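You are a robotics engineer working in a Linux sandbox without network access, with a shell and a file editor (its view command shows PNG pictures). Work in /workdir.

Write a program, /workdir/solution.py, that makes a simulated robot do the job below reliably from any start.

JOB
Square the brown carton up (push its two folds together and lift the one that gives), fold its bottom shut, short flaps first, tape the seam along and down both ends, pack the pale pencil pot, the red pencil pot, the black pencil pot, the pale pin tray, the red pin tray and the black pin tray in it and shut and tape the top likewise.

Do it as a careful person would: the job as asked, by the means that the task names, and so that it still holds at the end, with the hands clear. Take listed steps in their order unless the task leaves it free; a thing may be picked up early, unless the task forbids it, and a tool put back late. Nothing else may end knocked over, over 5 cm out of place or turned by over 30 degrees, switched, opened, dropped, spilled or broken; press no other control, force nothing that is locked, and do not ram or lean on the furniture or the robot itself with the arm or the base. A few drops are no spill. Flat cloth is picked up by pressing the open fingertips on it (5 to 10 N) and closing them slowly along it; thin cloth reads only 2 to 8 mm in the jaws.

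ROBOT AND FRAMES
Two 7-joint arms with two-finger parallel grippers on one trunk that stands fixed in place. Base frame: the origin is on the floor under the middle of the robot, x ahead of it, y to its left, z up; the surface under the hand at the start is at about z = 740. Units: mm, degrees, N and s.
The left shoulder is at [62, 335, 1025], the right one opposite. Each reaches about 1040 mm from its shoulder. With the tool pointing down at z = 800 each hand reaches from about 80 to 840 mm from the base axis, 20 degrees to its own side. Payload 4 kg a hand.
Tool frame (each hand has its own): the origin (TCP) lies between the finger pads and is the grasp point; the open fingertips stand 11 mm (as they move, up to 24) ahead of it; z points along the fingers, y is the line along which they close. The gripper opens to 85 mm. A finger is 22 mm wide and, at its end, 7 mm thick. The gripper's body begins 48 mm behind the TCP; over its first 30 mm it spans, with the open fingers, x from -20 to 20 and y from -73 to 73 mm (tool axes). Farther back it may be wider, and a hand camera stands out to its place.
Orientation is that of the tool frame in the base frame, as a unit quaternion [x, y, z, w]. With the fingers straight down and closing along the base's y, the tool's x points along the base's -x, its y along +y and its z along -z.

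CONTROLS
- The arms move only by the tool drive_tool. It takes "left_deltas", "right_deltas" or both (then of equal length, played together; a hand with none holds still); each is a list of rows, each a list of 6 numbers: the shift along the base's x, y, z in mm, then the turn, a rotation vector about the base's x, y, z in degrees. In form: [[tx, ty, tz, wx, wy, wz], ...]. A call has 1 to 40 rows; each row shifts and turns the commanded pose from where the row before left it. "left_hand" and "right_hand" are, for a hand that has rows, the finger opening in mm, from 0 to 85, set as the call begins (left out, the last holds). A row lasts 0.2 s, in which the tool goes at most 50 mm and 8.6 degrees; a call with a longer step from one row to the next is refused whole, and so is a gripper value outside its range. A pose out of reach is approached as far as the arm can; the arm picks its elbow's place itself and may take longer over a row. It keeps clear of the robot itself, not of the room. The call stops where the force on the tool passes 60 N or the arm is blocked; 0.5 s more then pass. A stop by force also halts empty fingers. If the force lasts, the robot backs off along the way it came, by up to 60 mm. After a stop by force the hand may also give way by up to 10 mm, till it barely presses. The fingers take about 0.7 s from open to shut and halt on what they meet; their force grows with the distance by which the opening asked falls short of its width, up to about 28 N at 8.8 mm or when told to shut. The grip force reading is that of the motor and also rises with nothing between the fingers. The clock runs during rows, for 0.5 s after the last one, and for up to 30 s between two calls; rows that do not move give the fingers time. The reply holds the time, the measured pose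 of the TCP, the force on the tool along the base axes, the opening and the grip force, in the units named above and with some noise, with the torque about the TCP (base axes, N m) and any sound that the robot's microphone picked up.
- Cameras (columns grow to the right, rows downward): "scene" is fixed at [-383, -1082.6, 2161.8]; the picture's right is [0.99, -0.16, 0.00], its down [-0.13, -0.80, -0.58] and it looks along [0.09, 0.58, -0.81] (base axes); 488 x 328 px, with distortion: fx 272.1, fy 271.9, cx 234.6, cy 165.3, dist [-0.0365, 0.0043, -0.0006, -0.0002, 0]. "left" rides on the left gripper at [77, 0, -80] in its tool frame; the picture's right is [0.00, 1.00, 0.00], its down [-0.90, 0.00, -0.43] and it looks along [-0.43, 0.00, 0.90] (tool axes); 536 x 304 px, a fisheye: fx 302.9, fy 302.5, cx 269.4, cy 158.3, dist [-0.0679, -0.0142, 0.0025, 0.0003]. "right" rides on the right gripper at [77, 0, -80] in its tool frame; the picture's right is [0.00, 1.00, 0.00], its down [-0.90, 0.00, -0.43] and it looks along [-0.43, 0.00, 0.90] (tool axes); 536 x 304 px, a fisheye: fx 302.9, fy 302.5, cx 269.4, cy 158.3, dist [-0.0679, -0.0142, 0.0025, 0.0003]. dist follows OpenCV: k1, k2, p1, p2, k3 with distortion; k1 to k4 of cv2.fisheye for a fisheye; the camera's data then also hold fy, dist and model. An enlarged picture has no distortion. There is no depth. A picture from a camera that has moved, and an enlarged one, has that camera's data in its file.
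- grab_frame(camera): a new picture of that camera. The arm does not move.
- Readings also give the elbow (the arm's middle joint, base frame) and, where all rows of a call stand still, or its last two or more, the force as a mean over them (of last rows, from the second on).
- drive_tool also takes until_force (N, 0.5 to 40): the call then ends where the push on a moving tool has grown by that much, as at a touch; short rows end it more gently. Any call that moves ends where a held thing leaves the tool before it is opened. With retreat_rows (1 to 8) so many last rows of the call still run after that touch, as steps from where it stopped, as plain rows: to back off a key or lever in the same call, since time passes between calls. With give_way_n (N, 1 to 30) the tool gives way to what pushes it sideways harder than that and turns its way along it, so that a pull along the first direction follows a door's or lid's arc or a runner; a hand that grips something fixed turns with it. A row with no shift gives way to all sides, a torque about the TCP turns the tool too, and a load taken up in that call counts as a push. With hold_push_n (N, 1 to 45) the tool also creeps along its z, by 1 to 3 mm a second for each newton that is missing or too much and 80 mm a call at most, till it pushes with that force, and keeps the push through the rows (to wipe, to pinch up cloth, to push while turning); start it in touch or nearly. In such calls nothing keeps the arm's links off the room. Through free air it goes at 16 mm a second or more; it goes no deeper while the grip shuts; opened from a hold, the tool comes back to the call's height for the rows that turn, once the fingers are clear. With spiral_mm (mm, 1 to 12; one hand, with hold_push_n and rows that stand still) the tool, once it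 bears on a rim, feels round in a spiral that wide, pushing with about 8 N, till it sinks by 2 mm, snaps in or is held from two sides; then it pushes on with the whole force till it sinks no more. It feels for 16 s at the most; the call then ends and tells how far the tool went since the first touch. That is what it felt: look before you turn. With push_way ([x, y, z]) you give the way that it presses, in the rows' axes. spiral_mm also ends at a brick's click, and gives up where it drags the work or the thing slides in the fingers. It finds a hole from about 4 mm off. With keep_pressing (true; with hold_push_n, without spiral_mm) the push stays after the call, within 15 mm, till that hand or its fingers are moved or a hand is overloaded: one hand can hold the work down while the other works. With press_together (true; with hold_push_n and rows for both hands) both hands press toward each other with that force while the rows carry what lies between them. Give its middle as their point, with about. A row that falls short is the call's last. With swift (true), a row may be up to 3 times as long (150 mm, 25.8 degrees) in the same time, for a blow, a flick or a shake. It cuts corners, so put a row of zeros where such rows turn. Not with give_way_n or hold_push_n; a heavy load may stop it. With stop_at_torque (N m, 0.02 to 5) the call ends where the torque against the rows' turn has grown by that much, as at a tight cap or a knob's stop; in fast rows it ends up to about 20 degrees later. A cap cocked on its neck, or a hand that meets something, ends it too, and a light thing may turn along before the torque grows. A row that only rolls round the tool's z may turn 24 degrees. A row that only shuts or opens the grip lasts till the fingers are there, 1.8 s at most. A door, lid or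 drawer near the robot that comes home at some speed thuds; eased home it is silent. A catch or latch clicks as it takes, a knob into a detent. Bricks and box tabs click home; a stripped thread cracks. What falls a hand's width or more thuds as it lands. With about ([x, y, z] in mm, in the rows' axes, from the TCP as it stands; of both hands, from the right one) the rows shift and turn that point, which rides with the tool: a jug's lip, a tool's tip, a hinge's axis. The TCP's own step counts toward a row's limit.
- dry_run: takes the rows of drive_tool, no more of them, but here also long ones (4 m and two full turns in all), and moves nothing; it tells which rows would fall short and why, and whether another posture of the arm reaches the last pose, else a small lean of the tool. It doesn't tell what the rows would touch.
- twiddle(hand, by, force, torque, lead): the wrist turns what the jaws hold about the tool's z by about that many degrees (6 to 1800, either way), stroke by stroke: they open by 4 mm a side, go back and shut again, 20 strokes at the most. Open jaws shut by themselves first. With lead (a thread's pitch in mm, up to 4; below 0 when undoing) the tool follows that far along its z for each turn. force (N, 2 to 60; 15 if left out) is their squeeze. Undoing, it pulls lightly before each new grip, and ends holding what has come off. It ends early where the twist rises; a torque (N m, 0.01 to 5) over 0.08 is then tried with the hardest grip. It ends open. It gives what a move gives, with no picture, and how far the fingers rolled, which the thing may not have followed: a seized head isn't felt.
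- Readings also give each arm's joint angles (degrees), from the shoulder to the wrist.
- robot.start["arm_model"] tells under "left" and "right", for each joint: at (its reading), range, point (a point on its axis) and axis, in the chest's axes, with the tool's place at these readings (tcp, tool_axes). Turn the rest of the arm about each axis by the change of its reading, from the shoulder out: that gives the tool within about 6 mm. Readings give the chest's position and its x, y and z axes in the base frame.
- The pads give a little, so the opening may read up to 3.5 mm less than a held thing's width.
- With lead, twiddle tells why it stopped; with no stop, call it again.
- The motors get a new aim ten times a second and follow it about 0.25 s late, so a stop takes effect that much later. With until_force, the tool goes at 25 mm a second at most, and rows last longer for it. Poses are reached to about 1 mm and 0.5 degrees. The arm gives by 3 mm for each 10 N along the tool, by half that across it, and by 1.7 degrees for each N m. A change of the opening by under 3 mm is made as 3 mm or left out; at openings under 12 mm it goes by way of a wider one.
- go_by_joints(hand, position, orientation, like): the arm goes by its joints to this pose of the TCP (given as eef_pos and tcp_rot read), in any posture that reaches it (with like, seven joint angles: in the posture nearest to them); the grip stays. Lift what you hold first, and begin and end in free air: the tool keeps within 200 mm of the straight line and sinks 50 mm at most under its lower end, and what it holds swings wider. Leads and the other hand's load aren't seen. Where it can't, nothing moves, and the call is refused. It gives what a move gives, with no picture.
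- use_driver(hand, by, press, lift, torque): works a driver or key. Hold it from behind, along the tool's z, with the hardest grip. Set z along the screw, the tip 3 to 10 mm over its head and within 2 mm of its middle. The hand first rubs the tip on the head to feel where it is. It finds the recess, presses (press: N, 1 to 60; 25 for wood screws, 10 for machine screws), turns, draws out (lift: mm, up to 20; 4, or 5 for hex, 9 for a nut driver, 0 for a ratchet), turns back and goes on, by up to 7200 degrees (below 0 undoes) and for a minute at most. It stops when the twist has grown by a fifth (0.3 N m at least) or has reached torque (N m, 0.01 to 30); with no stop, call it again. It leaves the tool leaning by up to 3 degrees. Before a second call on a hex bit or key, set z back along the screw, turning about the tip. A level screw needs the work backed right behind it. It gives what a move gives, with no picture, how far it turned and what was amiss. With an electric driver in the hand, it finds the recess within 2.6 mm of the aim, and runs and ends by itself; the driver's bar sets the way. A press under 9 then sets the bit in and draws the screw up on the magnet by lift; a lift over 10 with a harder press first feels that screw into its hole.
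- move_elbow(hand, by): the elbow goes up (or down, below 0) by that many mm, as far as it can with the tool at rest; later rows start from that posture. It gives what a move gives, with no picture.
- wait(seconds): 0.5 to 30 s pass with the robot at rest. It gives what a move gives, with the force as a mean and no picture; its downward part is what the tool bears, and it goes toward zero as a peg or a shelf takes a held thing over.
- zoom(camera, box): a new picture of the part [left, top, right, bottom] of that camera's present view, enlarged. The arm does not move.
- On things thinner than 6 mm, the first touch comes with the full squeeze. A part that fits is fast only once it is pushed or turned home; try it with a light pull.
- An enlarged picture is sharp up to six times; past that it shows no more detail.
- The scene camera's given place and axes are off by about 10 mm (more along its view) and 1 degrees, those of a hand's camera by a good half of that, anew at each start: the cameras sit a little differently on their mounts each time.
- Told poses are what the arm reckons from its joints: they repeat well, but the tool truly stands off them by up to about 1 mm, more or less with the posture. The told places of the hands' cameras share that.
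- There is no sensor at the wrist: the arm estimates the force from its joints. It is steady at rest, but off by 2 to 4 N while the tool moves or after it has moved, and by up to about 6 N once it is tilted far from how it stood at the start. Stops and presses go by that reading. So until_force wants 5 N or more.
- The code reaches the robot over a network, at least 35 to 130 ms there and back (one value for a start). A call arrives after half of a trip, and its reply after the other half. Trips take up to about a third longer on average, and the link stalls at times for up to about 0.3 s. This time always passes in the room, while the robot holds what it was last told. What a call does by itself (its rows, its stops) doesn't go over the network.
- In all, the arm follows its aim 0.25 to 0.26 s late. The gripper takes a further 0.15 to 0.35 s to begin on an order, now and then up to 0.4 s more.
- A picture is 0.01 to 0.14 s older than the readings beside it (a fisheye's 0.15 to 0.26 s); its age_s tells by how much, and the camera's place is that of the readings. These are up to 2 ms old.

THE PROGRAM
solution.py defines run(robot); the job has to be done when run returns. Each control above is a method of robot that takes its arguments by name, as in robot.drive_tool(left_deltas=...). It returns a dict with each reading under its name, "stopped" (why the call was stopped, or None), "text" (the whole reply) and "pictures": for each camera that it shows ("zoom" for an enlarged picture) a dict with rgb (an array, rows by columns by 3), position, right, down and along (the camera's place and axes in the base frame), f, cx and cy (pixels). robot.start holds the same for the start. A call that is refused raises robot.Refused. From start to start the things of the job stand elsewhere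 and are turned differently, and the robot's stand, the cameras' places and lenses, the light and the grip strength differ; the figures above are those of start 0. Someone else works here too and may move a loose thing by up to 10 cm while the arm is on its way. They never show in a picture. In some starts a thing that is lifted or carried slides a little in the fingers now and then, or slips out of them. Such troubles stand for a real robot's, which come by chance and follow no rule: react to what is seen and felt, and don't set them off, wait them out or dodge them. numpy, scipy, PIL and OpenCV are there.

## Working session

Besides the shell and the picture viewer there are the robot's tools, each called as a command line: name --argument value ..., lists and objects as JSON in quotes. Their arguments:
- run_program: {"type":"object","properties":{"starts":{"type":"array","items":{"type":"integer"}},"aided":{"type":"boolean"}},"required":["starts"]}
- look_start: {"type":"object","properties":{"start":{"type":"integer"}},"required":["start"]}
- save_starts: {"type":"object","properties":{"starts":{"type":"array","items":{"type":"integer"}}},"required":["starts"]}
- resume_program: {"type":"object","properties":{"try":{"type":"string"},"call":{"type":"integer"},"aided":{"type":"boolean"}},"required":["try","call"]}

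Start 0 reads:
time: 0.0
left_eef_pos: [454.9, 68.7, 1067.0]
left_tcp_rot: [-0.001, 1.0, 0.0, 0.0]
left_force: [0.0, 0.0, 0.0]
left_wrist_torque: [0.0, 0.0, 0.0]
left_finger_gap: 85.2
left_grasp_force: 0.1
left_joint angles: [21.1, 24.0, -19.6, 73.7, 7.9, 83.7, 140.0]
left_elbow: [220.0, 275.1, 1410.1]
right_eef_pos: [419.7, -345.7, 1073.4]
right_tcp_rot: [-0.001, 1.0, 0.0, 0.0]
right_force: [0.0, 0.0, 0.0]
right_wrist_torque: [0.0, 0.0, 0.0]
right_finger_gap: 85.2
right_grasp_force: 0.0
right_joint angles: [116.6, -37.7, 77.5, 95.5, 36.7, 93.2, 140.2]
right_elbow: [182.8, -551.0, 1361.0]
chest position: [0.1, -0.0, 1024.9]
chest axes: [[1.0, 0.0004, 0.0], [-0.0004, 1.0, 0.0], [0.0, 0.0, 1.0]]
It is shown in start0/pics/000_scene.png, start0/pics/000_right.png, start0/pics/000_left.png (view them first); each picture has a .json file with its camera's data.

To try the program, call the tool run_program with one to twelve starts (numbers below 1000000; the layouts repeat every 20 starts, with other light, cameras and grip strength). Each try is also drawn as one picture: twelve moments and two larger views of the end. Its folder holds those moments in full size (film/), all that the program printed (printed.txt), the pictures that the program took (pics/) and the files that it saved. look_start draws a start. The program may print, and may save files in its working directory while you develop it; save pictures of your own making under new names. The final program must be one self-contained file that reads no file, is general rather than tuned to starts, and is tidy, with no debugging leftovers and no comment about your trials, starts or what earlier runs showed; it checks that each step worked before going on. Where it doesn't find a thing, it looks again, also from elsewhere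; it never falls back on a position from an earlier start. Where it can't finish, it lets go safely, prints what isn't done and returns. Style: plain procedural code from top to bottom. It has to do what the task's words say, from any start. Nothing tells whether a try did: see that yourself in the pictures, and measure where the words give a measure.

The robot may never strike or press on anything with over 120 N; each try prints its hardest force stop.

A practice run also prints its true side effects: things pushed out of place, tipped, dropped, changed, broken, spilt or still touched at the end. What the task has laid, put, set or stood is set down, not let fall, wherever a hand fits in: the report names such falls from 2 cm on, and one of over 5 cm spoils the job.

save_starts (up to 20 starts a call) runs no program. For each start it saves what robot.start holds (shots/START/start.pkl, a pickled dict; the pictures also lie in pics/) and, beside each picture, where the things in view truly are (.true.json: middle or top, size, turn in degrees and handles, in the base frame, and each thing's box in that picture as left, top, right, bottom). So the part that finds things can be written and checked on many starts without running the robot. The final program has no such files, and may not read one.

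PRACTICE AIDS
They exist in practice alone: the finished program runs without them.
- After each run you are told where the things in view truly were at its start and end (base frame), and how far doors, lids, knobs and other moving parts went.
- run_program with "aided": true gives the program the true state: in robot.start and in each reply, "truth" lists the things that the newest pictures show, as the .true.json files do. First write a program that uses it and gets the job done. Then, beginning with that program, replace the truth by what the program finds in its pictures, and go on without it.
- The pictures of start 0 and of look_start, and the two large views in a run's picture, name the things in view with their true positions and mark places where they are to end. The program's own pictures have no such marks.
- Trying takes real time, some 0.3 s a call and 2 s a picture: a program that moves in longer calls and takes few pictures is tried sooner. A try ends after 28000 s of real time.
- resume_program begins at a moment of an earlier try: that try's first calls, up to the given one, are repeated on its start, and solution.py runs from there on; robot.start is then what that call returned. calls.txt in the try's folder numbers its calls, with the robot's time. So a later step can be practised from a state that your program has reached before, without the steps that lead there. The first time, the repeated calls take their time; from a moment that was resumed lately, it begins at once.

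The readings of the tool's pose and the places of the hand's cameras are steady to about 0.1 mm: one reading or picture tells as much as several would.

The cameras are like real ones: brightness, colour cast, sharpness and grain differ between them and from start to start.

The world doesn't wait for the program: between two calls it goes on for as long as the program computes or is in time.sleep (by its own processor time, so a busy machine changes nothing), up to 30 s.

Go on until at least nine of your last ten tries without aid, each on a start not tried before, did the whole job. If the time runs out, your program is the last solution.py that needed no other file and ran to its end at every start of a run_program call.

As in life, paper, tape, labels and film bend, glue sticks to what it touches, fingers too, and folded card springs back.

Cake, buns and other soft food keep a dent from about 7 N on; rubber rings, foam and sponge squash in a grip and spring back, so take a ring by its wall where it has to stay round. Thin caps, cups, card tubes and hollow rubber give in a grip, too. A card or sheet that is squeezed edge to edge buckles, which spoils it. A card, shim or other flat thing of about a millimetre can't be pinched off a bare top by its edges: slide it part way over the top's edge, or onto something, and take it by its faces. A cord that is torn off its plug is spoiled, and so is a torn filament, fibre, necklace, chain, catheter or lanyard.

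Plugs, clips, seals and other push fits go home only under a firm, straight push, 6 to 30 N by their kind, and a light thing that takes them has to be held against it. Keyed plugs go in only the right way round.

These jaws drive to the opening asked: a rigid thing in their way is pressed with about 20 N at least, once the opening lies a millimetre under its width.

```bash
cd /workdir; ls -laR . | head -50; cat start0/pics/*.json; nproc; free -g; python3 -c "import sys; print(sys.version)"; pip list 2>/dev/null | head -50
```

```text
.:
total 16
drwxr-xr-x  4 agent agent 4096 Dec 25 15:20 .
drwxr-xr-x 22 root  root  4096 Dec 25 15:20 ..
drwxr-xr-x  2 agent agent 4096 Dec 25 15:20 pics
drwxr-xr-x  3 agent agent 4096 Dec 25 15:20 start0

./pics:
total 8
drwxr-xr-x 2 agent agent 4096 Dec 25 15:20 .
drwxr-xr-x 4 agent agent 4096 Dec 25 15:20 ..

./start0:
total 12
drwxr-xr-x 3 agent agent 4096 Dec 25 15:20 .
drwxr-xr-x 4 agent agent 4096 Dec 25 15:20 ..
drwxr-xr-x 2 agent agent 4096 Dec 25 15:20 pics

./start0/pics:
total 796
drwxr-xr-x 2 agent agent   4096 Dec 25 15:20 .
drwxr-xr-x 3 agent agent   4096 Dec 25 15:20 ..
-rw-r--r-- 1 agent agent    267 Jan  1  1970 000_left.json
-rw-r--r-- 1 agent agent 246650 Jan  1  1970 000_left.png
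-rw-r--r-- 1 agent agent    266 Jan  1  1970 000_right.json
-rw-r--r-- 1 agent agent 257081 Jan  1  1970 000_right.png
-rw-r--r-- 1 agent agent    279 Jan  1  1970 000_scene.json
-rw-r--r-- 1 agent agent 283768 Jan  1  1970 000_scene.png
{"position": [377.6, 69.3, 1146.7], "right": [-0.0027, 1.0, -0.0], "down": [0.9027, 0.0025, 0.4302], "along": [0.4302, 0.0012, -0.9027], "f": 302.9, "cx": 269.4, "cy": 158.3, "fy": 302.5, "dist": [-0.0679, -0.0142, 0.0025, 0.0003], "model": "fisheye", "age_s": 0.205}{"position": [342.6, -345.1, 1154.7], "right": [-0.0023, 1.0, 0.0], "down": [0.9028, 0.002, 0.4301], "along": [0.4301, 0.001, -0.9028], "f": 302.9, "cx": 269.4, "cy": 158.3, "fy": 302.5, "dist": [-0.0679, -0.0142, 0.0025, 0.0003], "model": "fisheye", "age_s": 0.232}{"position": [-383.0, -1082.6, 2161.8], "right": [0.9873, -0.1589, 0.0], "down": [-0.1291, -0.8024, -0.5827], "along": [0.0926, 0.5753, -0.8127], "f": 272.1, "cx": 234.6, "cy": 165.3, "fy": 271.9, "dist": [-0.0365, 0.0043, -0.0006, -0.0002, 0], "model": "radial", "age_s": 0.111}2
               total        used        free      shared  buff/cache   available
Mem:               3           0           3           0           0           3
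Swap:              0           0           0
3.13.15 (main, Aug  5 2026, 12:25:43) [GCC 15.3.0]
```

View /workdir/start0/pics/000_scene.png

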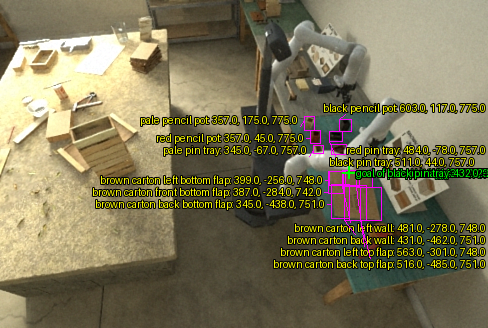

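View /workdir/start0/pics/000_right.png

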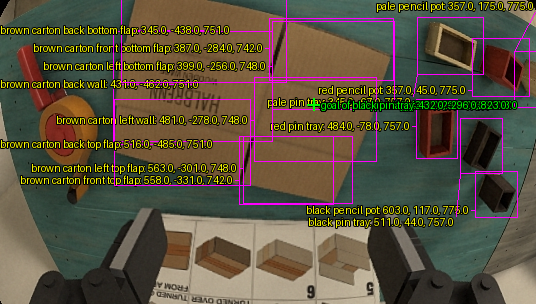

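View /workdir/start0/pics/000_left.png

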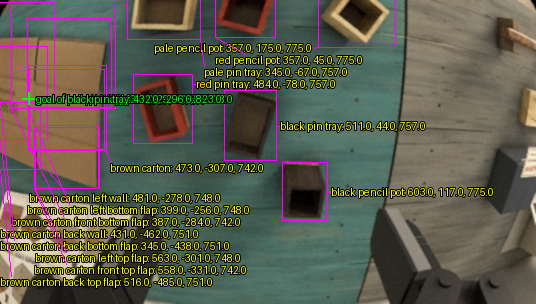

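save_starts --starts '[0,1,2,3,4,5,6,7,8,9,10,11,12,13,14,15,16,17,18,19]'

```text
shots/0: start.pkl, pics/000_scene.true.json, pics/000_right.true.json, pics/000_left.true.json
shots/1: start.pkl, pics/000_scene.true.json, pics/000_right.true.json, pics/000_left.true.json
shots/2: start.pkl, pics/000_scene.true.json, pics/000_right.true.json, pics/000_left.true.json
shots/3: start.pkl, pics/000_scene.true.json, pics/000_right.true.json, pics/000_left.true.json
shots/4: start.pkl, pics/000_scene.true.json, pics/000_right.true.json, pics/000_left.true.json
shots/5: start.pkl, pics/000_scene.true.json, pics/000_right.true.json, pics/000_left.true.json
shots/6: start.pkl, pics/000_scene.true.json, pics/000_right.true.json, pics/000_left.true.json
shots/7: start.pkl, pics/000_scene.true.json, pics/000_right.true.json, pics/000_left.true.json
shots/8: start.pkl, pics/000_scene.true.json, pics/000_right.true.json, pics/000_left.true.json
shots/9: start.pkl, pics/000_scene.true.json, pics/000_right.true.json, pics/000_left.true.json
shots/10: start.pkl, pics/000_scene.true.json, pics/000_right.true.json, pics/000_left.true.json
shots/11: start.pkl, pics/000_scene.true.json, pics/000_right.true.json, pics/000_left.true.json
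shots/12: start.pkl, pics/000_scene.true.json, pics/000_right.true.json, pics/000_left.true.json
shots/13: start.pkl, pics/000_scene.true.json, pics/000_right.true.json, pics/000_left.true.json
shots/14: start.pkl, pics/000_scene.true.json, pics/000_right.true.json, pics/000_left.true.json
shots/15: start.pkl, pics/000_scene.true.json, pics/000_right.true.json, pics/000_left.true.json
shots/16: start.pkl, pics/000_scene.true.json, pics/000_right.true.json, pics/000_left.true.json
shots/17: start.pkl, pics/000_scene.true.json, pics/000_right.true.json, pics/000_left.true.json
shots/18: start.pkl, pics/000_scene.true.json, pics/000_right.true.json, pics/000_left.true.json
shots/19: start.pkl, pics/000_scene.true.json, pics/000_right.true.json, pics/000_left.true.json
```

```bash
cd /workdir; ls -R shots/0; cat shots/0/pics/000_scene.true.json | python3 -m json.tool --compact | head -c 9000; echo; python3 -c "
import pickle
d=pickle.load(open('shots/0/start.pkl','rb'))
for k,v in d.items():
    if k=='pictures':
        for c,p in v.items(): print(c,{a:(b if a!='rgb' else b.shape) for a,b in p.items()})
    else: print(k,v)
"; python3 -c "
import numpy, scipy, cv2, PIL; print(numpy.__version__, scipy.__version__, cv2.__version__, PIL.__version__)
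import importlib
for m in ['matplotlib','mujoco','skimage','sklearn','torch','numba']:
    try: importlib.import_module(m); print(m,'ok')
    except Exception as e: print(m,'no')
"
```

```text
shots/0:
pics
start.pkl

shots/0/pics:
000_left.json
000_left.png
000_left.true.json
000_right.json
000_right.png
000_right.true.json
000_scene.json
000_scene.png
000_scene.true.json
{"time_s":0.0,"things":[{"name":"brown carton","centre":[473.0,-307.0,742.0],"size":[220.0,96.0,4.0],"yaw":-105.0,"tilt":0,"foot_top_z":[740.0,743.0]},{"name":"pale pencil pot","centre":[357.0,175.0,775.0],"size":[52.0,52.0,70.0],"yaw":55.0,"tilt":0,"foot_top_z":[740.0,810.0],"box":[304,116,314,130]},{"name":"brown carton inside","top":[432.0,-296.0,823.0],"size":[208.0,148.0],"yaw":-105.0},{"name":"red pencil pot","centre":[357.0,45.0,775.0],"size":[52.0,52.0,70.0],"yaw":-108.0,"tilt":0,"foot_top_z":[740.0,810.0],"box":[310,130,320,143]},{"name":"black pencil pot","centre":[603.0,117.0,775.0],"size":[52.0,52.0,70.0],"yaw":-4.0,"tilt":0,"foot_top_z":[740.0,810.0],"box":[339,119,351,131]},{"name":"pale pin tray","centre":[345.0,-67.0,757.0],"size":[80.0,52.0,34.0],"yaw":-99.0,"tilt":0,"foot_top_z":[740.0,774.0],"box":[313,145,323,153]},{"name":"red pin tray","centre":[484.0,-78.0,757.0],"size":[80.0,52.0,34.0],"yaw":-170.0,"tilt":0,"foot_top_z":[740.0,774.0],"box":[331,144,346,154]},{"name":"black pin tray","centre":[511.0,44.0,757.0],"size":[80.0,52.0,34.0],"yaw":-16.0,"tilt":0,"foot_top_z":[740.0,774.0],"box":[329,131,342,141]},{"name":"brown carton left wall","centre":[481.0,-278.0,748.0],"moves":"turns","axis":[-0.96,0.26,0.0],"pivot":[460.0,-356.0,749.0],"now":2.0,"shut_open":[90.0,0.0],"box":[342,170,359,186]},{"name":"brown carton left bottom flap","centre":[399.0,-256.0,748.0],"handles":[[361.0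,-272.0,749.0]],"moves":"turns","axis":[-0.26,-0.96,0.03],"pivot":[438.0,-267.0,748.0],"now":0.0,"shut_open":[90.0,0.0],"box":[329,171,345,185]},{"name":"brown carton front bottom flap","centre":[387.0,-284.0,742.0],"handles":[[365.0,-241.0,742.0]],"moves":"turns","axis":[0.26,0.96,0.0],"pivot":[426.0,-295.0,742.0],"now":0.0,"shut_open":[90.0,0.0],"box":[328,171,343,193]},{"name":"brown carton back wall","centre":[431.0,-462.0,751.0],"moves":"turns","axis":[-0.96,0.26,0.0],"pivot":[402.0,-568.0,749.0],"now":178.0,"shut_open":[90.0,0.0],"box":[344,185,366,220]},{"name":"brown carton back bottom flap","centre":[345.0,-438.0,751.0],"handles":[[305.0,-464.0,751.0]],"moves":"turns","axis":[-0.26,-0.96,0.0],"pivot":[384.0,-449.0,751.0],"now":0.0,"shut_open":[90.0,0.0],"box":[331,184,349,218]},{"name":"brown carton left top flap","centre":[563.0,-301.0,748.0],"handles":[[594.0,-309.0,748.0]],"moves":"turns","axis":[0.26,0.96,-0.03],"pivot":[523.0,-290.0,748.0],"now":0.0,"shut_open":[90.0,0.0],"box":[356,170,372,187]},{"name":"brown carton front top flap","centre":[558.0,-331.0,742.0],"handles":[[590.0,-339.0,742.0]],"moves":"turns","axis":[-0.26,-0.96,0.0],"pivot":[519.0,-320.0,742.0],"now":0.0,"shut_open":[90.0,0.0]},{"name":"brown carton back top flap","centre":[516.0,-485.0,751.0],"handles":[[548.0,-494.0,751.0]],"moves":"turns","axis":[0.26,0.96,0.0],"pivot":[477.0,-474.0,751.0],"now":0.0,"shut_open":[90.0,0.0],"box":[360,187,381,220]}]}

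stopped None
text time: 0.0
left_eef_pos: [454.9, 68.7, 1067.0]
left_tcp_rot: [-0.001, 1.0, 0.0, 0.0]
left_force: [0.0, 0.0, 0.0]
left_wrist_torque: [0.0, 0.0, 0.0]
left_finger_gap: 85.2
left_grasp_force: 0.1
left_joint angles: [21.1, 24.0, -19.6, 73.7, 7.9, 83.7, 140.0]
left_elbow: [220.0, 275.1, 1410.1]
right_eef_pos: [419.7, -345.7, 1073.4]
right_tcp_rot: [-0.001, 1.0, 0.0, 0.0]
right_force: [0.0, 0.0, 0.0]
right_wrist_torque: [0.0, 0.0, 0.0]
right_finger_gap: 85.2
right_grasp_force: 0.0
right_joint angles: [116.6, -37.7, 77.5, 95.5, 36.7, 93.2, 140.2]
right_elbow: [182.8, -551.0, 1361.0]
chest position: [0.1, -0.0, 1024.9]
chest axes: [[1.0, 0.0004, 0.0], [-0.0004, 1.0, 0.0], [0.0, 0.0, 1.0]]
time 0.0
left_eef_pos [454.9, 68.7, 1067.0]
left_tcp_rot [-0.001, 1.0, 0.0, 0.0]
left_force [0.0, 0.0, 0.0]
left_wrist_torque [0.0, 0.0, 0.0]
left_finger_gap 85.2
left_grasp_force 0.1
left_joint angles [21.1, 24.0, -19.6, 73.7, 7.9, 83.7, 140.0]
left_elbow [220.0, 275.1, 1410.1]
right_eef_pos [419.7, -345.7, 1073.4]
right_tcp_rot [-0.001, 1.0, 0.0, 0.0]
right_force [0.0, 0.0, 0.0]
right_wrist_torque [0.0, 0.0, 0.0]
right_finger_gap 85.2
right_grasp_force 0.0
right_joint angles [116.6, -37.7, 77.5, 95.5, 36.7, 93.2, 140.2]
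right_elbow [182.8, -551.0, 1361.0]
chest position [0.1, -0.0, 1024.9]
chest axes [[1.0, 0.0004, 0.0], [-0.0004, 1.0, 0.0], [0.0, 0.0, 1.0]]
scene {'position': array([ -383. , -1082.6,  2161.8]), 'right': array([ 0.9873, -0.1589,  0.    ]), 'down': array([-0.1291, -0.8024, -0.5827]), 'along': array([ 0.0926,  0.5753, -0.8127]), 'f': 272.1, 'cx': 234.6, 'cy': 165.3, 'fy': 271.9, 'dist': array([-0.0365,  0.0043, -0.0006, -0.0002,  0.    ]), 'model': 'radial', 'age_s': 0.111, 'rgb': (328, 488, 3)}
right {'position': array([ 342.6, -345.1, 1154.7]), 'right': array([-0.0023,  1.    ,  0.    ]), 'down': array([0.9028, 0.002 , 0.4301]), 'along': array([ 0.4301,  0.001 , -0.9028]), 'f': 302.9, 'cx': 269.4, 'cy': 158.3, 'fy': 302.5, 'dist': array([-0.0679, -0.0142,  0.0025,  0.0003]), 'model': 'fisheye', 'age_s': 0.232, 'rgb': (304, 536, 3)}
left {'position': array([ 377.6,   69.3, 1146.7]), 'right': array([-0.0027,  1.    , -0.    ]), 'down': array([0.9027, 0.0025, 0.4302]), 'along': array([ 0.4302,  0.0012, -0.9027]), 'f': 302.9, 'cx': 269.4, 'cy': 158.3, 'fy': 302.5, 'dist': array([-0.0679, -0.0142,  0.0025,  0.0003]), 'model': 'fisheye', 'age_s': 0.205, 'rgb': (304, 536, 3)}
arm_model {'left': {'at': [21.08, 23.95, -19.6, 73.67, 7.87, 83.67, 139.97], 'range': [[-175.0, 175.0], [-126.0, 126.0], [-175.0, 175.0], [2.0, 145.0], [-175.0, 175.0], [-117.0, 117.0], [-175.0, 175.0]], 'point': [[60.0, 330.0, -128.4], [61.9, 335.0, 0.0], [143.9, 310.2, 192.3], [219.6, 274.6, 385.4], [374.4, 136.7, 363.3], [455.0, 68.9, 351.7], [454.9, 68.7, 184.2]], 'axis': [[0.0, 0.0, -1.0], [0.3596, 0.9331, 0.0], [0.3788, -0.146, 0.9139], [0.6248, 0.7688, -0.1362], [0.7617, -0.6385, -0.11], [0.6424, 0.7664, -0.0001], [0.0001, -0.0003, -1.0]], 'slides': [False, False, False, False, False, False, False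], 'tcp': [454.9, 68.7, 42.2], 'tool_axes': [[-1.0, -0.0011, -0.0001], [-0.0011, 1.0, -0.0003], [0.0001, -0.0003, -1.0]]}, 'right': {'at': [116.6, -37.71, 77.5, 95.49, 36.74, 93.23, 140.17], 'range': [[-175.0, 175.0], [-126.0, 126.0], [-175.0, 175.0], [2.0, 145.0], [-175.0, 175.0], [-117.0, 117.0], [-175.0, 175.0]], 'point': [[60.0, -330.0, -128.4], [64.8, -327.6, 0.0], [128.1, -439.8, 166.4], [182.3, -551.1, 336.7], [338.6, -413.9, 352.2], [419.7, -346.0, 358.1], [419.5, -345.9, 190.6]], 'axis': [[0.0, 0.0, 1.0], [-0.8941, -0.4478, 0.0], [-0.2739, 0.5469, -0.7911], [-0.5394, 0.5937, 0.5972], [-0.7664, -0.6399, -0.056], [-0.6409, 0.7676, 0.0], [0.0003, 0.0002, 1.0]], 'slides': [False, False, False, False, False, False, False], 'tcp': [419.5, -345.9, 48.6], 'tool_axes': [[-1.0, -0.0005, 0.0003], [-0.0005, 1.0, -0.0002], [-0.0003, -0.0002, -1.0]]}}
2.3.5 1.16.1 4.12.0 12.3.0
matplotlib no
mujoco ok
skimage no
sklearn no
torch no
numba no
```

```bash
cd /workdir; mkdir -p w; cat > w/mont.py <<'E'
import sys, cv2, numpy as np
def mont(files, cols, out, scale=1.0, labels=None):
    ims=[cv2.imread(f) if isinstance(f,str) else f for f in files]
    ims=[cv2.resize(i,None,fx=scale,fy=scale,interpolation=cv2.INTER_CUBIC if scale>1 else cv2.INTER_AREA) for i in ims]
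    h=max(i.shape[0] for i in ims); w=max(i.shape[1] for i in ims)
    rows=(len(ims)+cols-1)//cols
    M=np.zeros((rows*h,cols*w,3),np.uint8)
    for k,i in enumerate(ims):
        y,x=(k//cols)*h,(k%cols)*w
        M[y:y+i.shape[0],x:x+i.shape[1]]=i
        lab=labels[k] if labels else (files[k].split('/')[-1][:-4] if isinstance(files[k],str) else str(k))
        cv2.putText(M,lab,(x+3,y+14),0,0.45,(0,0,0),3); cv2.putText(M,lab,(x+3,y+14),0,0.45,(0,255,255),1)
    cv2.imwrite(out,M)
if __name__=='__main__':
    mont(sys.argv[4:],int(sys.argv[2]),sys.argv[1],float(sys.argv[3]))
E
python3 -c "
import sys; sys.path.insert(0,'w')
from mont import mont
mont([f'shots/{i}/pics/000_{c}.png' for i in range(4) for c in ('scene','right','left')],3,'w/m.png',1.0,[f'{i} {c}' for i in range(4) for c in ('scene','right','left')])
"
python3 - <<'E'
import json
for i in range(20):
    t={}
    for c in ('scene','right','left'):
        for th in json.load(open(f'/workdir/shots/{i}/pics/000_{c}.true.json'))['things']: t[th['name']]=th
    print(i, ' | '.join(f"{n.replace('pencil ','').replace('pin ','')} {[int(v) for v in th.get('centre',th.get('top'))]} {th.get('size') if 'carton' in n or n.startswith('pale') else ''} {th.get('yaw')}" for n,th in t.items() if 'moves' not in th))
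E
```

```text
0 brown carton [473, -307, 742] [220.0, 96.0, 4.0] -105.0 | pale pot [357, 175, 775] [52.0, 52.0, 70.0] 55.0 | brown carton inside [432, -296, 823] [208.0, 148.0] -105.0 | red pot [357, 45, 775]  -108.0 | black pot [603, 117, 775]  -4.0 | pale tray [345, -67, 757] [80.0, 52.0, 34.0] -99.0 | red tray [484, -78, 757]  -170.0 | black tray [511, 44, 757]  -16.0
1 brown carton [588, -225, 742] [220.0, 96.0, 4.0] -105.0 | pale pot [438, 32, 775] [52.0, 52.0, 70.0] 101.0 | brown carton inside [547, -214, 823] [208.0, 148.0] -105.0 | red pot [495, 208, 775]  -172.0 | black pot [534, 116, 775]  -140.0 | pale tray [388, -104, 757] [80.0, 52.0, 34.0] -43.0 | red tray [405, 199, 757]  -129.0 | black tray [572, 11, 757]  -171.0
2 brown carton [504, -306, 742] [220.0, 96.0, 4.0] -107.0 | pale pot [535, -93, 775] [52.0, 52.0, 70.0] 177.0 | brown carton inside [464, -294, 823] [208.0, 148.0] -107.0 | red pot [612, -90, 775]  -3.0 | black pot [374, 14, 775]  -6.0 | pale tray [432, -80, 757] [80.0, 52.0, 34.0] -145.0 | red tray [495, 113, 757]  23.0 | black tray [646, 167, 757]  43.0
3 brown carton [373, -155, 742] [220.0, 96.0, 4.0] -90.0 | pale pot [572, 179, 775] [52.0, 52.0, 70.0] -32.0 | brown carton inside [331, -155, 823] [208.0, 148.0] -90.0 | red pot [383, 103, 775]  -168.0 | black pot [235, 185, 775]  3.0 | pale tray [545, -47, 757] [80.0, 52.0, 34.0] -80.0 | red tray [345, 256, 757]  152.0 | black tray [581, 64, 757]  144.0 | leaflet [707, -235, 873]  -90.0
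4 brown carton [381, -76, 742] [220.0, 96.0, 4.0] -74.0 | pale pot [309, 294, 775] [52.0, 52.0, 70.0] -42.0 | brown carton inside [341, -88, 823] [208.0, 148.0] -74.0 | red pot [541, 389, 775]  91.0 | black pot [590, 230, 775]  129.0 | pale tray [363, 117, 757] [80.0, 52.0, 34.0] -155.0 | red tray [448, 236, 757]  152.0 | black tray [553, 86, 757]  -90.0 | leaflet [732, -130, 873]  -83.0
5 brown carton [373, -55, 742] [220.0, 96.0, 4.0] -90.0 | pale pot [498, 364, 775] [52.0, 52.0, 70.0] 46.0 | brown carton inside [331, -55, 823] [208.0, 148.0] -90.0 | red pot [409, 317, 775]  32.0 | black pot [312, 293, 775]  23.0 | pale tray [268, 160, 757] [80.0, 52.0, 34.0] -118.0 | red tray [415, 140, 757]  -15.0 | black tray [583, 216, 757]  24.0
6 brown carton [554, -135, 742] [220.0, 96.0, 4.0] -114.0 | pale pot [470, 316, 775] [52.0, 52.0, 70.0] 123.0 | brown carton inside [516, -118, 823] [208.0, 148.0] -114.0 | red pot [593, 303, 775]  141.0 | black pot [425, 182, 775]  172.0 | pale tray [428, 88, 757] [80.0, 52.0, 34.0] 42.0 | red tray [537, 163, 757]  21.0 | black tray [748, 122, 757]  135.0
7 brown carton [349, -135, 742] [220.0, 96.0, 4.0] -73.0 | pale pot [384, 294, 775] [52.0, 52.0, 70.0] -53.0 | brown carton inside [308, -147, 823] [208.0, 148.0] -73.0 | red pot [576, 346, 775]  -66.0 | black pot [497, 120, 775]  90.0 | pale tray [399, 75, 757] [80.0, 52.0, 34.0] -81.0 | red tray [339, 194, 757]  -88.0 | black tray [618, 173, 757]  113.0 | paper label [546, 720, 816]  -90.0
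8 brown carton [346, -215, 742] [220.0, 96.0, 4.0] -74.0 | pale pot [528, 208, 775] [52.0, 52.0, 70.0] 137.0 | brown carton inside [306, -227, 823] [208.0, 148.0] -74.0 | red pot [618, -43, 775]  40.0 | black pot [351, 46, 775]  90.0 | pale tray [291, 139, 757] [80.0, 52.0, 34.0] 102.0 | red tray [473, 45, 757]  -133.0 | black tray [640, 100, 757]  -176.0 | leaflet [689, -332, 873]  -90.0
9 brown carton [408, -76, 742] [220.0, 96.0, 4.0] -70.0 | pale pot [529, 251, 775] [52.0, 52.0, 70.0] -121.0 | brown carton inside [368, -91, 823] [208.0, 148.0] -70.0 | red pot [541, 158, 775]  -42.0 | black pot [695, 231, 775]  -80.0 | pale tray [349, 112, 757] [80.0, 52.0, 34.0] 173.0 | red tray [361, 202, 757]  -169.0 | black tray [451, 362, 757]  76.0
10 pale pot [387, 217, 775] [52.0, 52.0, 70.0] -5.0 | brown carton inside [384, -63, 823] [208.0, 148.0] -89.0 | red pot [470, 246, 775]  85.0 | black pot [471, 387, 775]  67.0 | pale tray [631, 229, 757] [80.0, 52.0, 34.0] -2.0 | red tray [367, 352, 757]  -110.0 | black tray [411, 92, 757]  -179.0 | leaflet [737, -88, 873]  -94.0
11 brown carton [414, -228, 742] [220.0, 96.0, 4.0] -99.0 | pale pot [227, 113, 775] [52.0, 52.0, 70.0] 98.0 | brown carton inside [372, -221, 823] [208.0, 148.0] -99.0 | red pot [459, 10, 775]  152.0 | black pot [535, 145, 775]  62.0 | pale tray [418, 167, 757] [80.0, 52.0, 34.0] 126.0 | red tray [247, -26, 757]  -104.0 | black tray [574, -9, 757]  -3.0 | leaflet [707, -335, 873]  -90.0
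12 brown carton [423, -205, 742] [220.0, 96.0, 4.0] -90.0 | pale pot [300, 170, 775] [52.0, 52.0, 70.0] -51.0 | brown carton inside [381, -205, 823] [208.0, 148.0] -90.0 | red pot [420, 203, 775]  -122.0 | black pot [630, 108, 775]  86.0 | pale tray [282, 19, 757] [80.0, 52.0, 34.0] -173.0 | red tray [406, -4, 757]  29.0 | black tray [638, 0, 757]  -55.0
13 brown carton [369, -77, 742] [220.0, 96.0, 4.0] -78.0 | pale pot [414, 231, 775] [52.0, 52.0, 70.0] 64.0 | brown carton inside [328, -86, 823] [208.0, 148.0] -78.0 | red pot [601, 334, 775]  -49.0 | black pot [516, 229, 775]  90.0 | pale tray [350, 115, 757] [80.0, 52.0, 34.0] -107.0 | red tray [477, 131, 757]  -136.0 | black tray [638, 198, 757]  -10.0
14 brown carton [365, -180, 742] [220.0, 96.0, 4.0] -98.0 | pale pot [258, 233, 775] [52.0, 52.0, 70.0] 136.0 | brown carton inside [324, -173, 823] [208.0, 148.0] -98.0 | red pot [450, 117, 775]  -104.0 | black pot [346, 183, 775]  -20.0 | pale tray [253, 109, 757] [80.0, 52.0, 34.0] 95.0 | red tray [434, 5, 757]  -104.0 | black tray [455, 245, 757]  73.0 | leaflet [653, -150, 873]  -87.0
15 brown carton [377, -258, 742] [220.0, 96.0, 4.0] -64.0 | pale pot [299, 229, 775] [52.0, 52.0, 70.0] 35.0 | brown carton inside [340, -277, 823] [208.0, 148.0] -64.0 | red pot [503, -16, 775]  -103.0 | black pot [388, 210, 775]  -118.0 | pale tray [377, -39, 757] [80.0, 52.0, 34.0] 48.0 | red tray [580, 202, 757]  -65.0 | black tray [360, 101, 757]  144.0 | leaflet [737, -213, 873]  -82.0
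16 brown carton [423, -155, 742] [220.0, 96.0, 4.0] -90.0 | pale pot [343, 135, 775] [52.0, 52.0, 70.0] -144.0 | brown carton inside [381, -155, 823] [208.0, 148.0] -90.0 | red pot [409, 215, 775]  86.0 | black pot [516, 150, 775]  -158.0 | pale tray [343, 35, 757] [80.0, 52.0, 34.0] 85.0 | red tray [311, 266, 757]  -67.0 | black tray [468, 61, 757]  26.0
17 brown carton [339, -158, 742] [220.0, 96.0, 4.0] -82.0 | pale pot [378, 190, 775] [52.0, 52.0, 70.0] -90.0 | brown carton inside [297, -164, 823] [208.0, 148.0] -82.0 | red pot [525, 189, 775]  -163.0 | black pot [695, 141, 775]  -176.0 | pale tray [314, 29, 757] [80.0, 52.0, 34.0] -144.0 | red tray [467, 38, 757]  124.0 | black tray [590, 54, 757]  164.0
18 brown carton [448, -280, 742] [220.0, 96.0, 4.0] -71.0 | pale pot [447, 100, 775] [52.0, 52.0, 70.0] -102.0 | brown carton inside [408, -294, 823] [208.0, 148.0] -71.0 | red pot [367, -94, 775]  169.0 | black pot [351, 47, 775]  20.0 | pale tray [590, 93, 757] [80.0, 52.0, 34.0] 57.0 | red tray [460, -11, 757]  165.0 | black tray [627, -115, 757]  -147.0
19 brown carton [399, -247, 742] [220.0, 96.0, 4.0] -106.0 | pale pot [526, 191, 775] [52.0, 52.0, 70.0] -63.0 | brown carton inside [358, -236, 823] [208.0, 148.0] -106.0 | red pot [348, 62, 775]  -94.0 | black pot [412, -35, 775]  -96.0 | pale tray [311, -55, 757] [80.0, 52.0, 34.0] -6.0 | red tray [487, 53, 757]  83.0 | black tray [635, -64, 757]  103.0 | leaflet [680, -397, 873]  -99.0
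```

View /workdir/w/m.png

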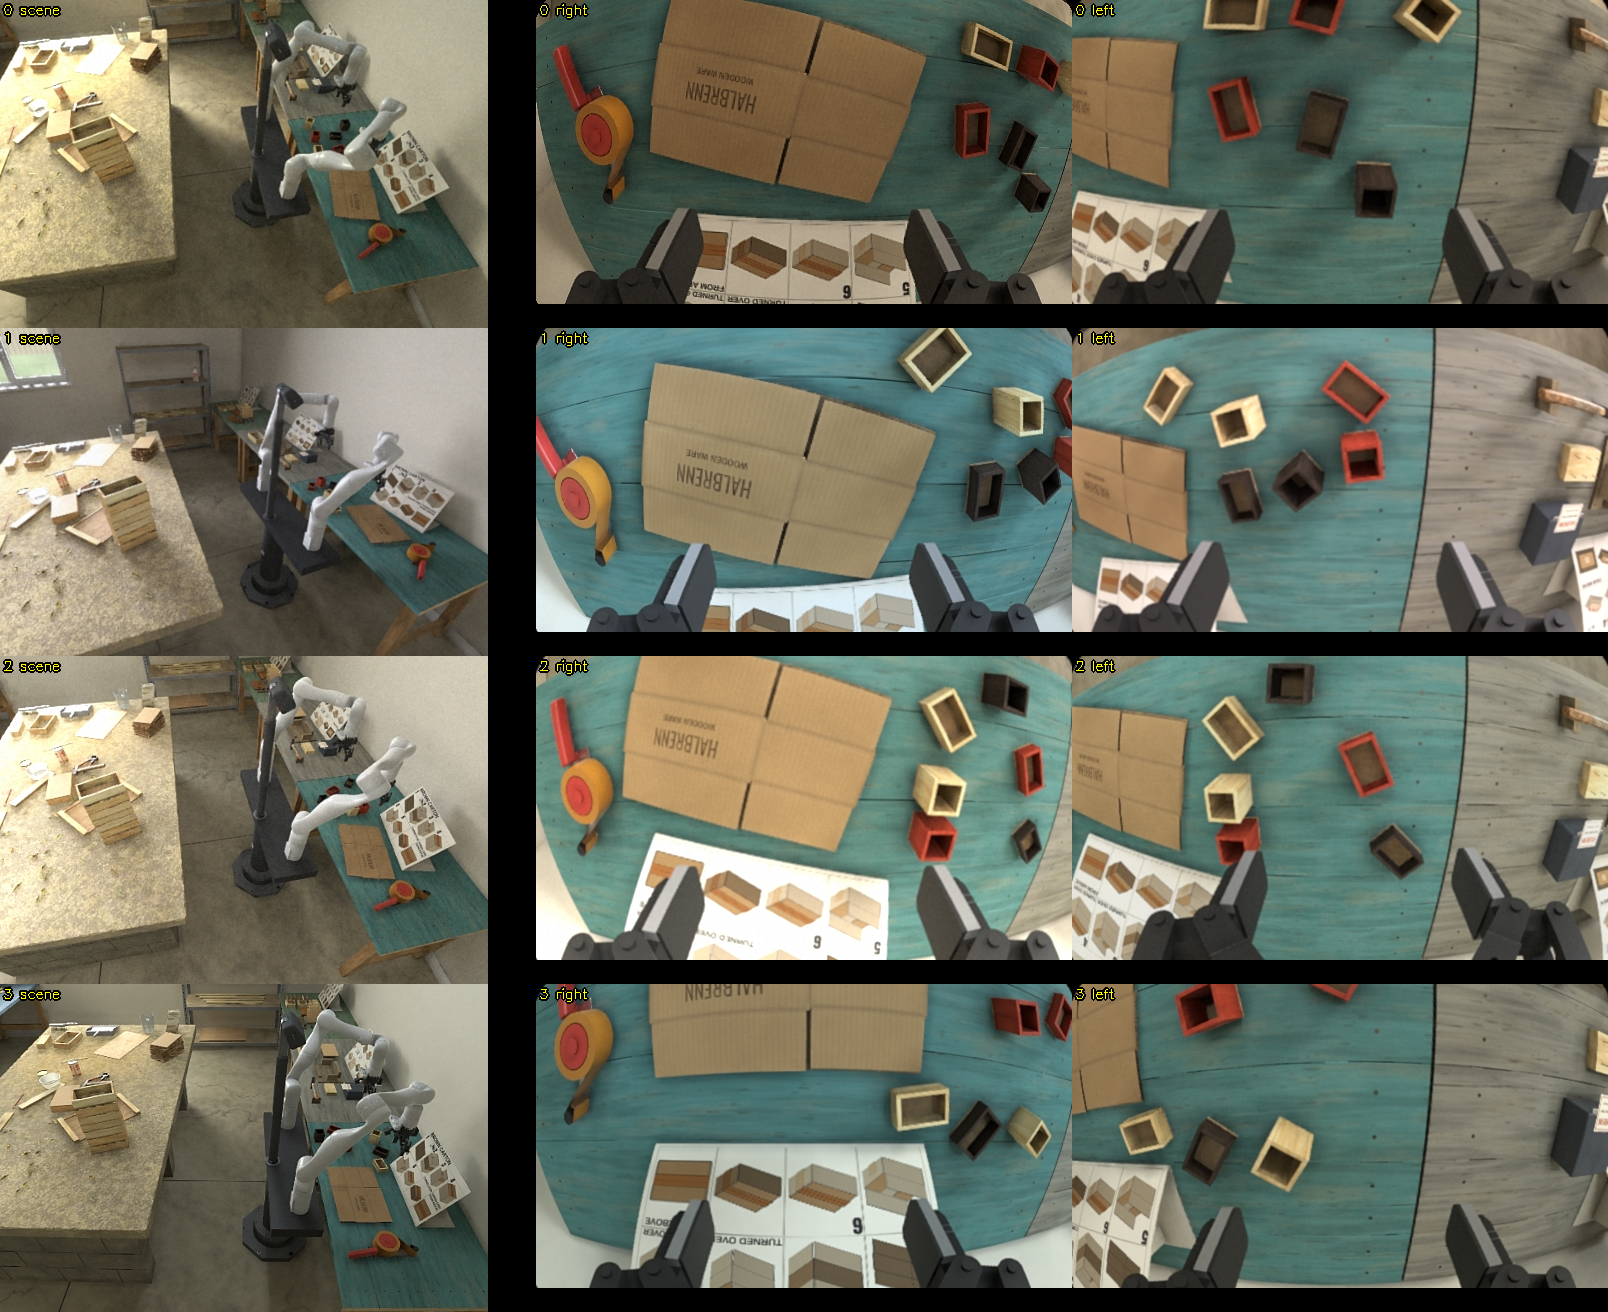

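```bash
cd /workdir; python3 -c "
import sys; sys.path.insert(0,'w')
from mont import mont
mont([f'shots/{i}/pics/000_scene.png' for i in range(4,20)],4,'w/m.png',0.9,[f'{i}' for i in range(4,20)])
mont([f'shots/{i}/pics/000_right.png' for i in range(4,20)],4,'w/m2.png',0.85,[f'{i}' for i in range(4,20)])
"
python3 - <<'E'
import json,pickle
for i in range(20):
    d=pickle.load(open(f'/workdir/shots/{i}/start.pkl','rb'))
    print(i,d['left_eef_pos'],d['right_eef_pos'],d['chest position'],d['scene']['position'], d['left_joint angles'], d['right_joint angles'], d['left']['f'], d['left']['rgb'].shape)
    for c in ('scene','right','left'):
        for th in json.load(open(f'/workdir/shots/{i}/pics/000_{c}.true.json'))['things']:
            if not any(k in th['name'] for k in ('carton','pot','tray')): print('    ',c,th)
E
```

```text
Traceback (most recent call last):
  File "<stdin>", line 4, in <module>
KeyError: 'scene'
```

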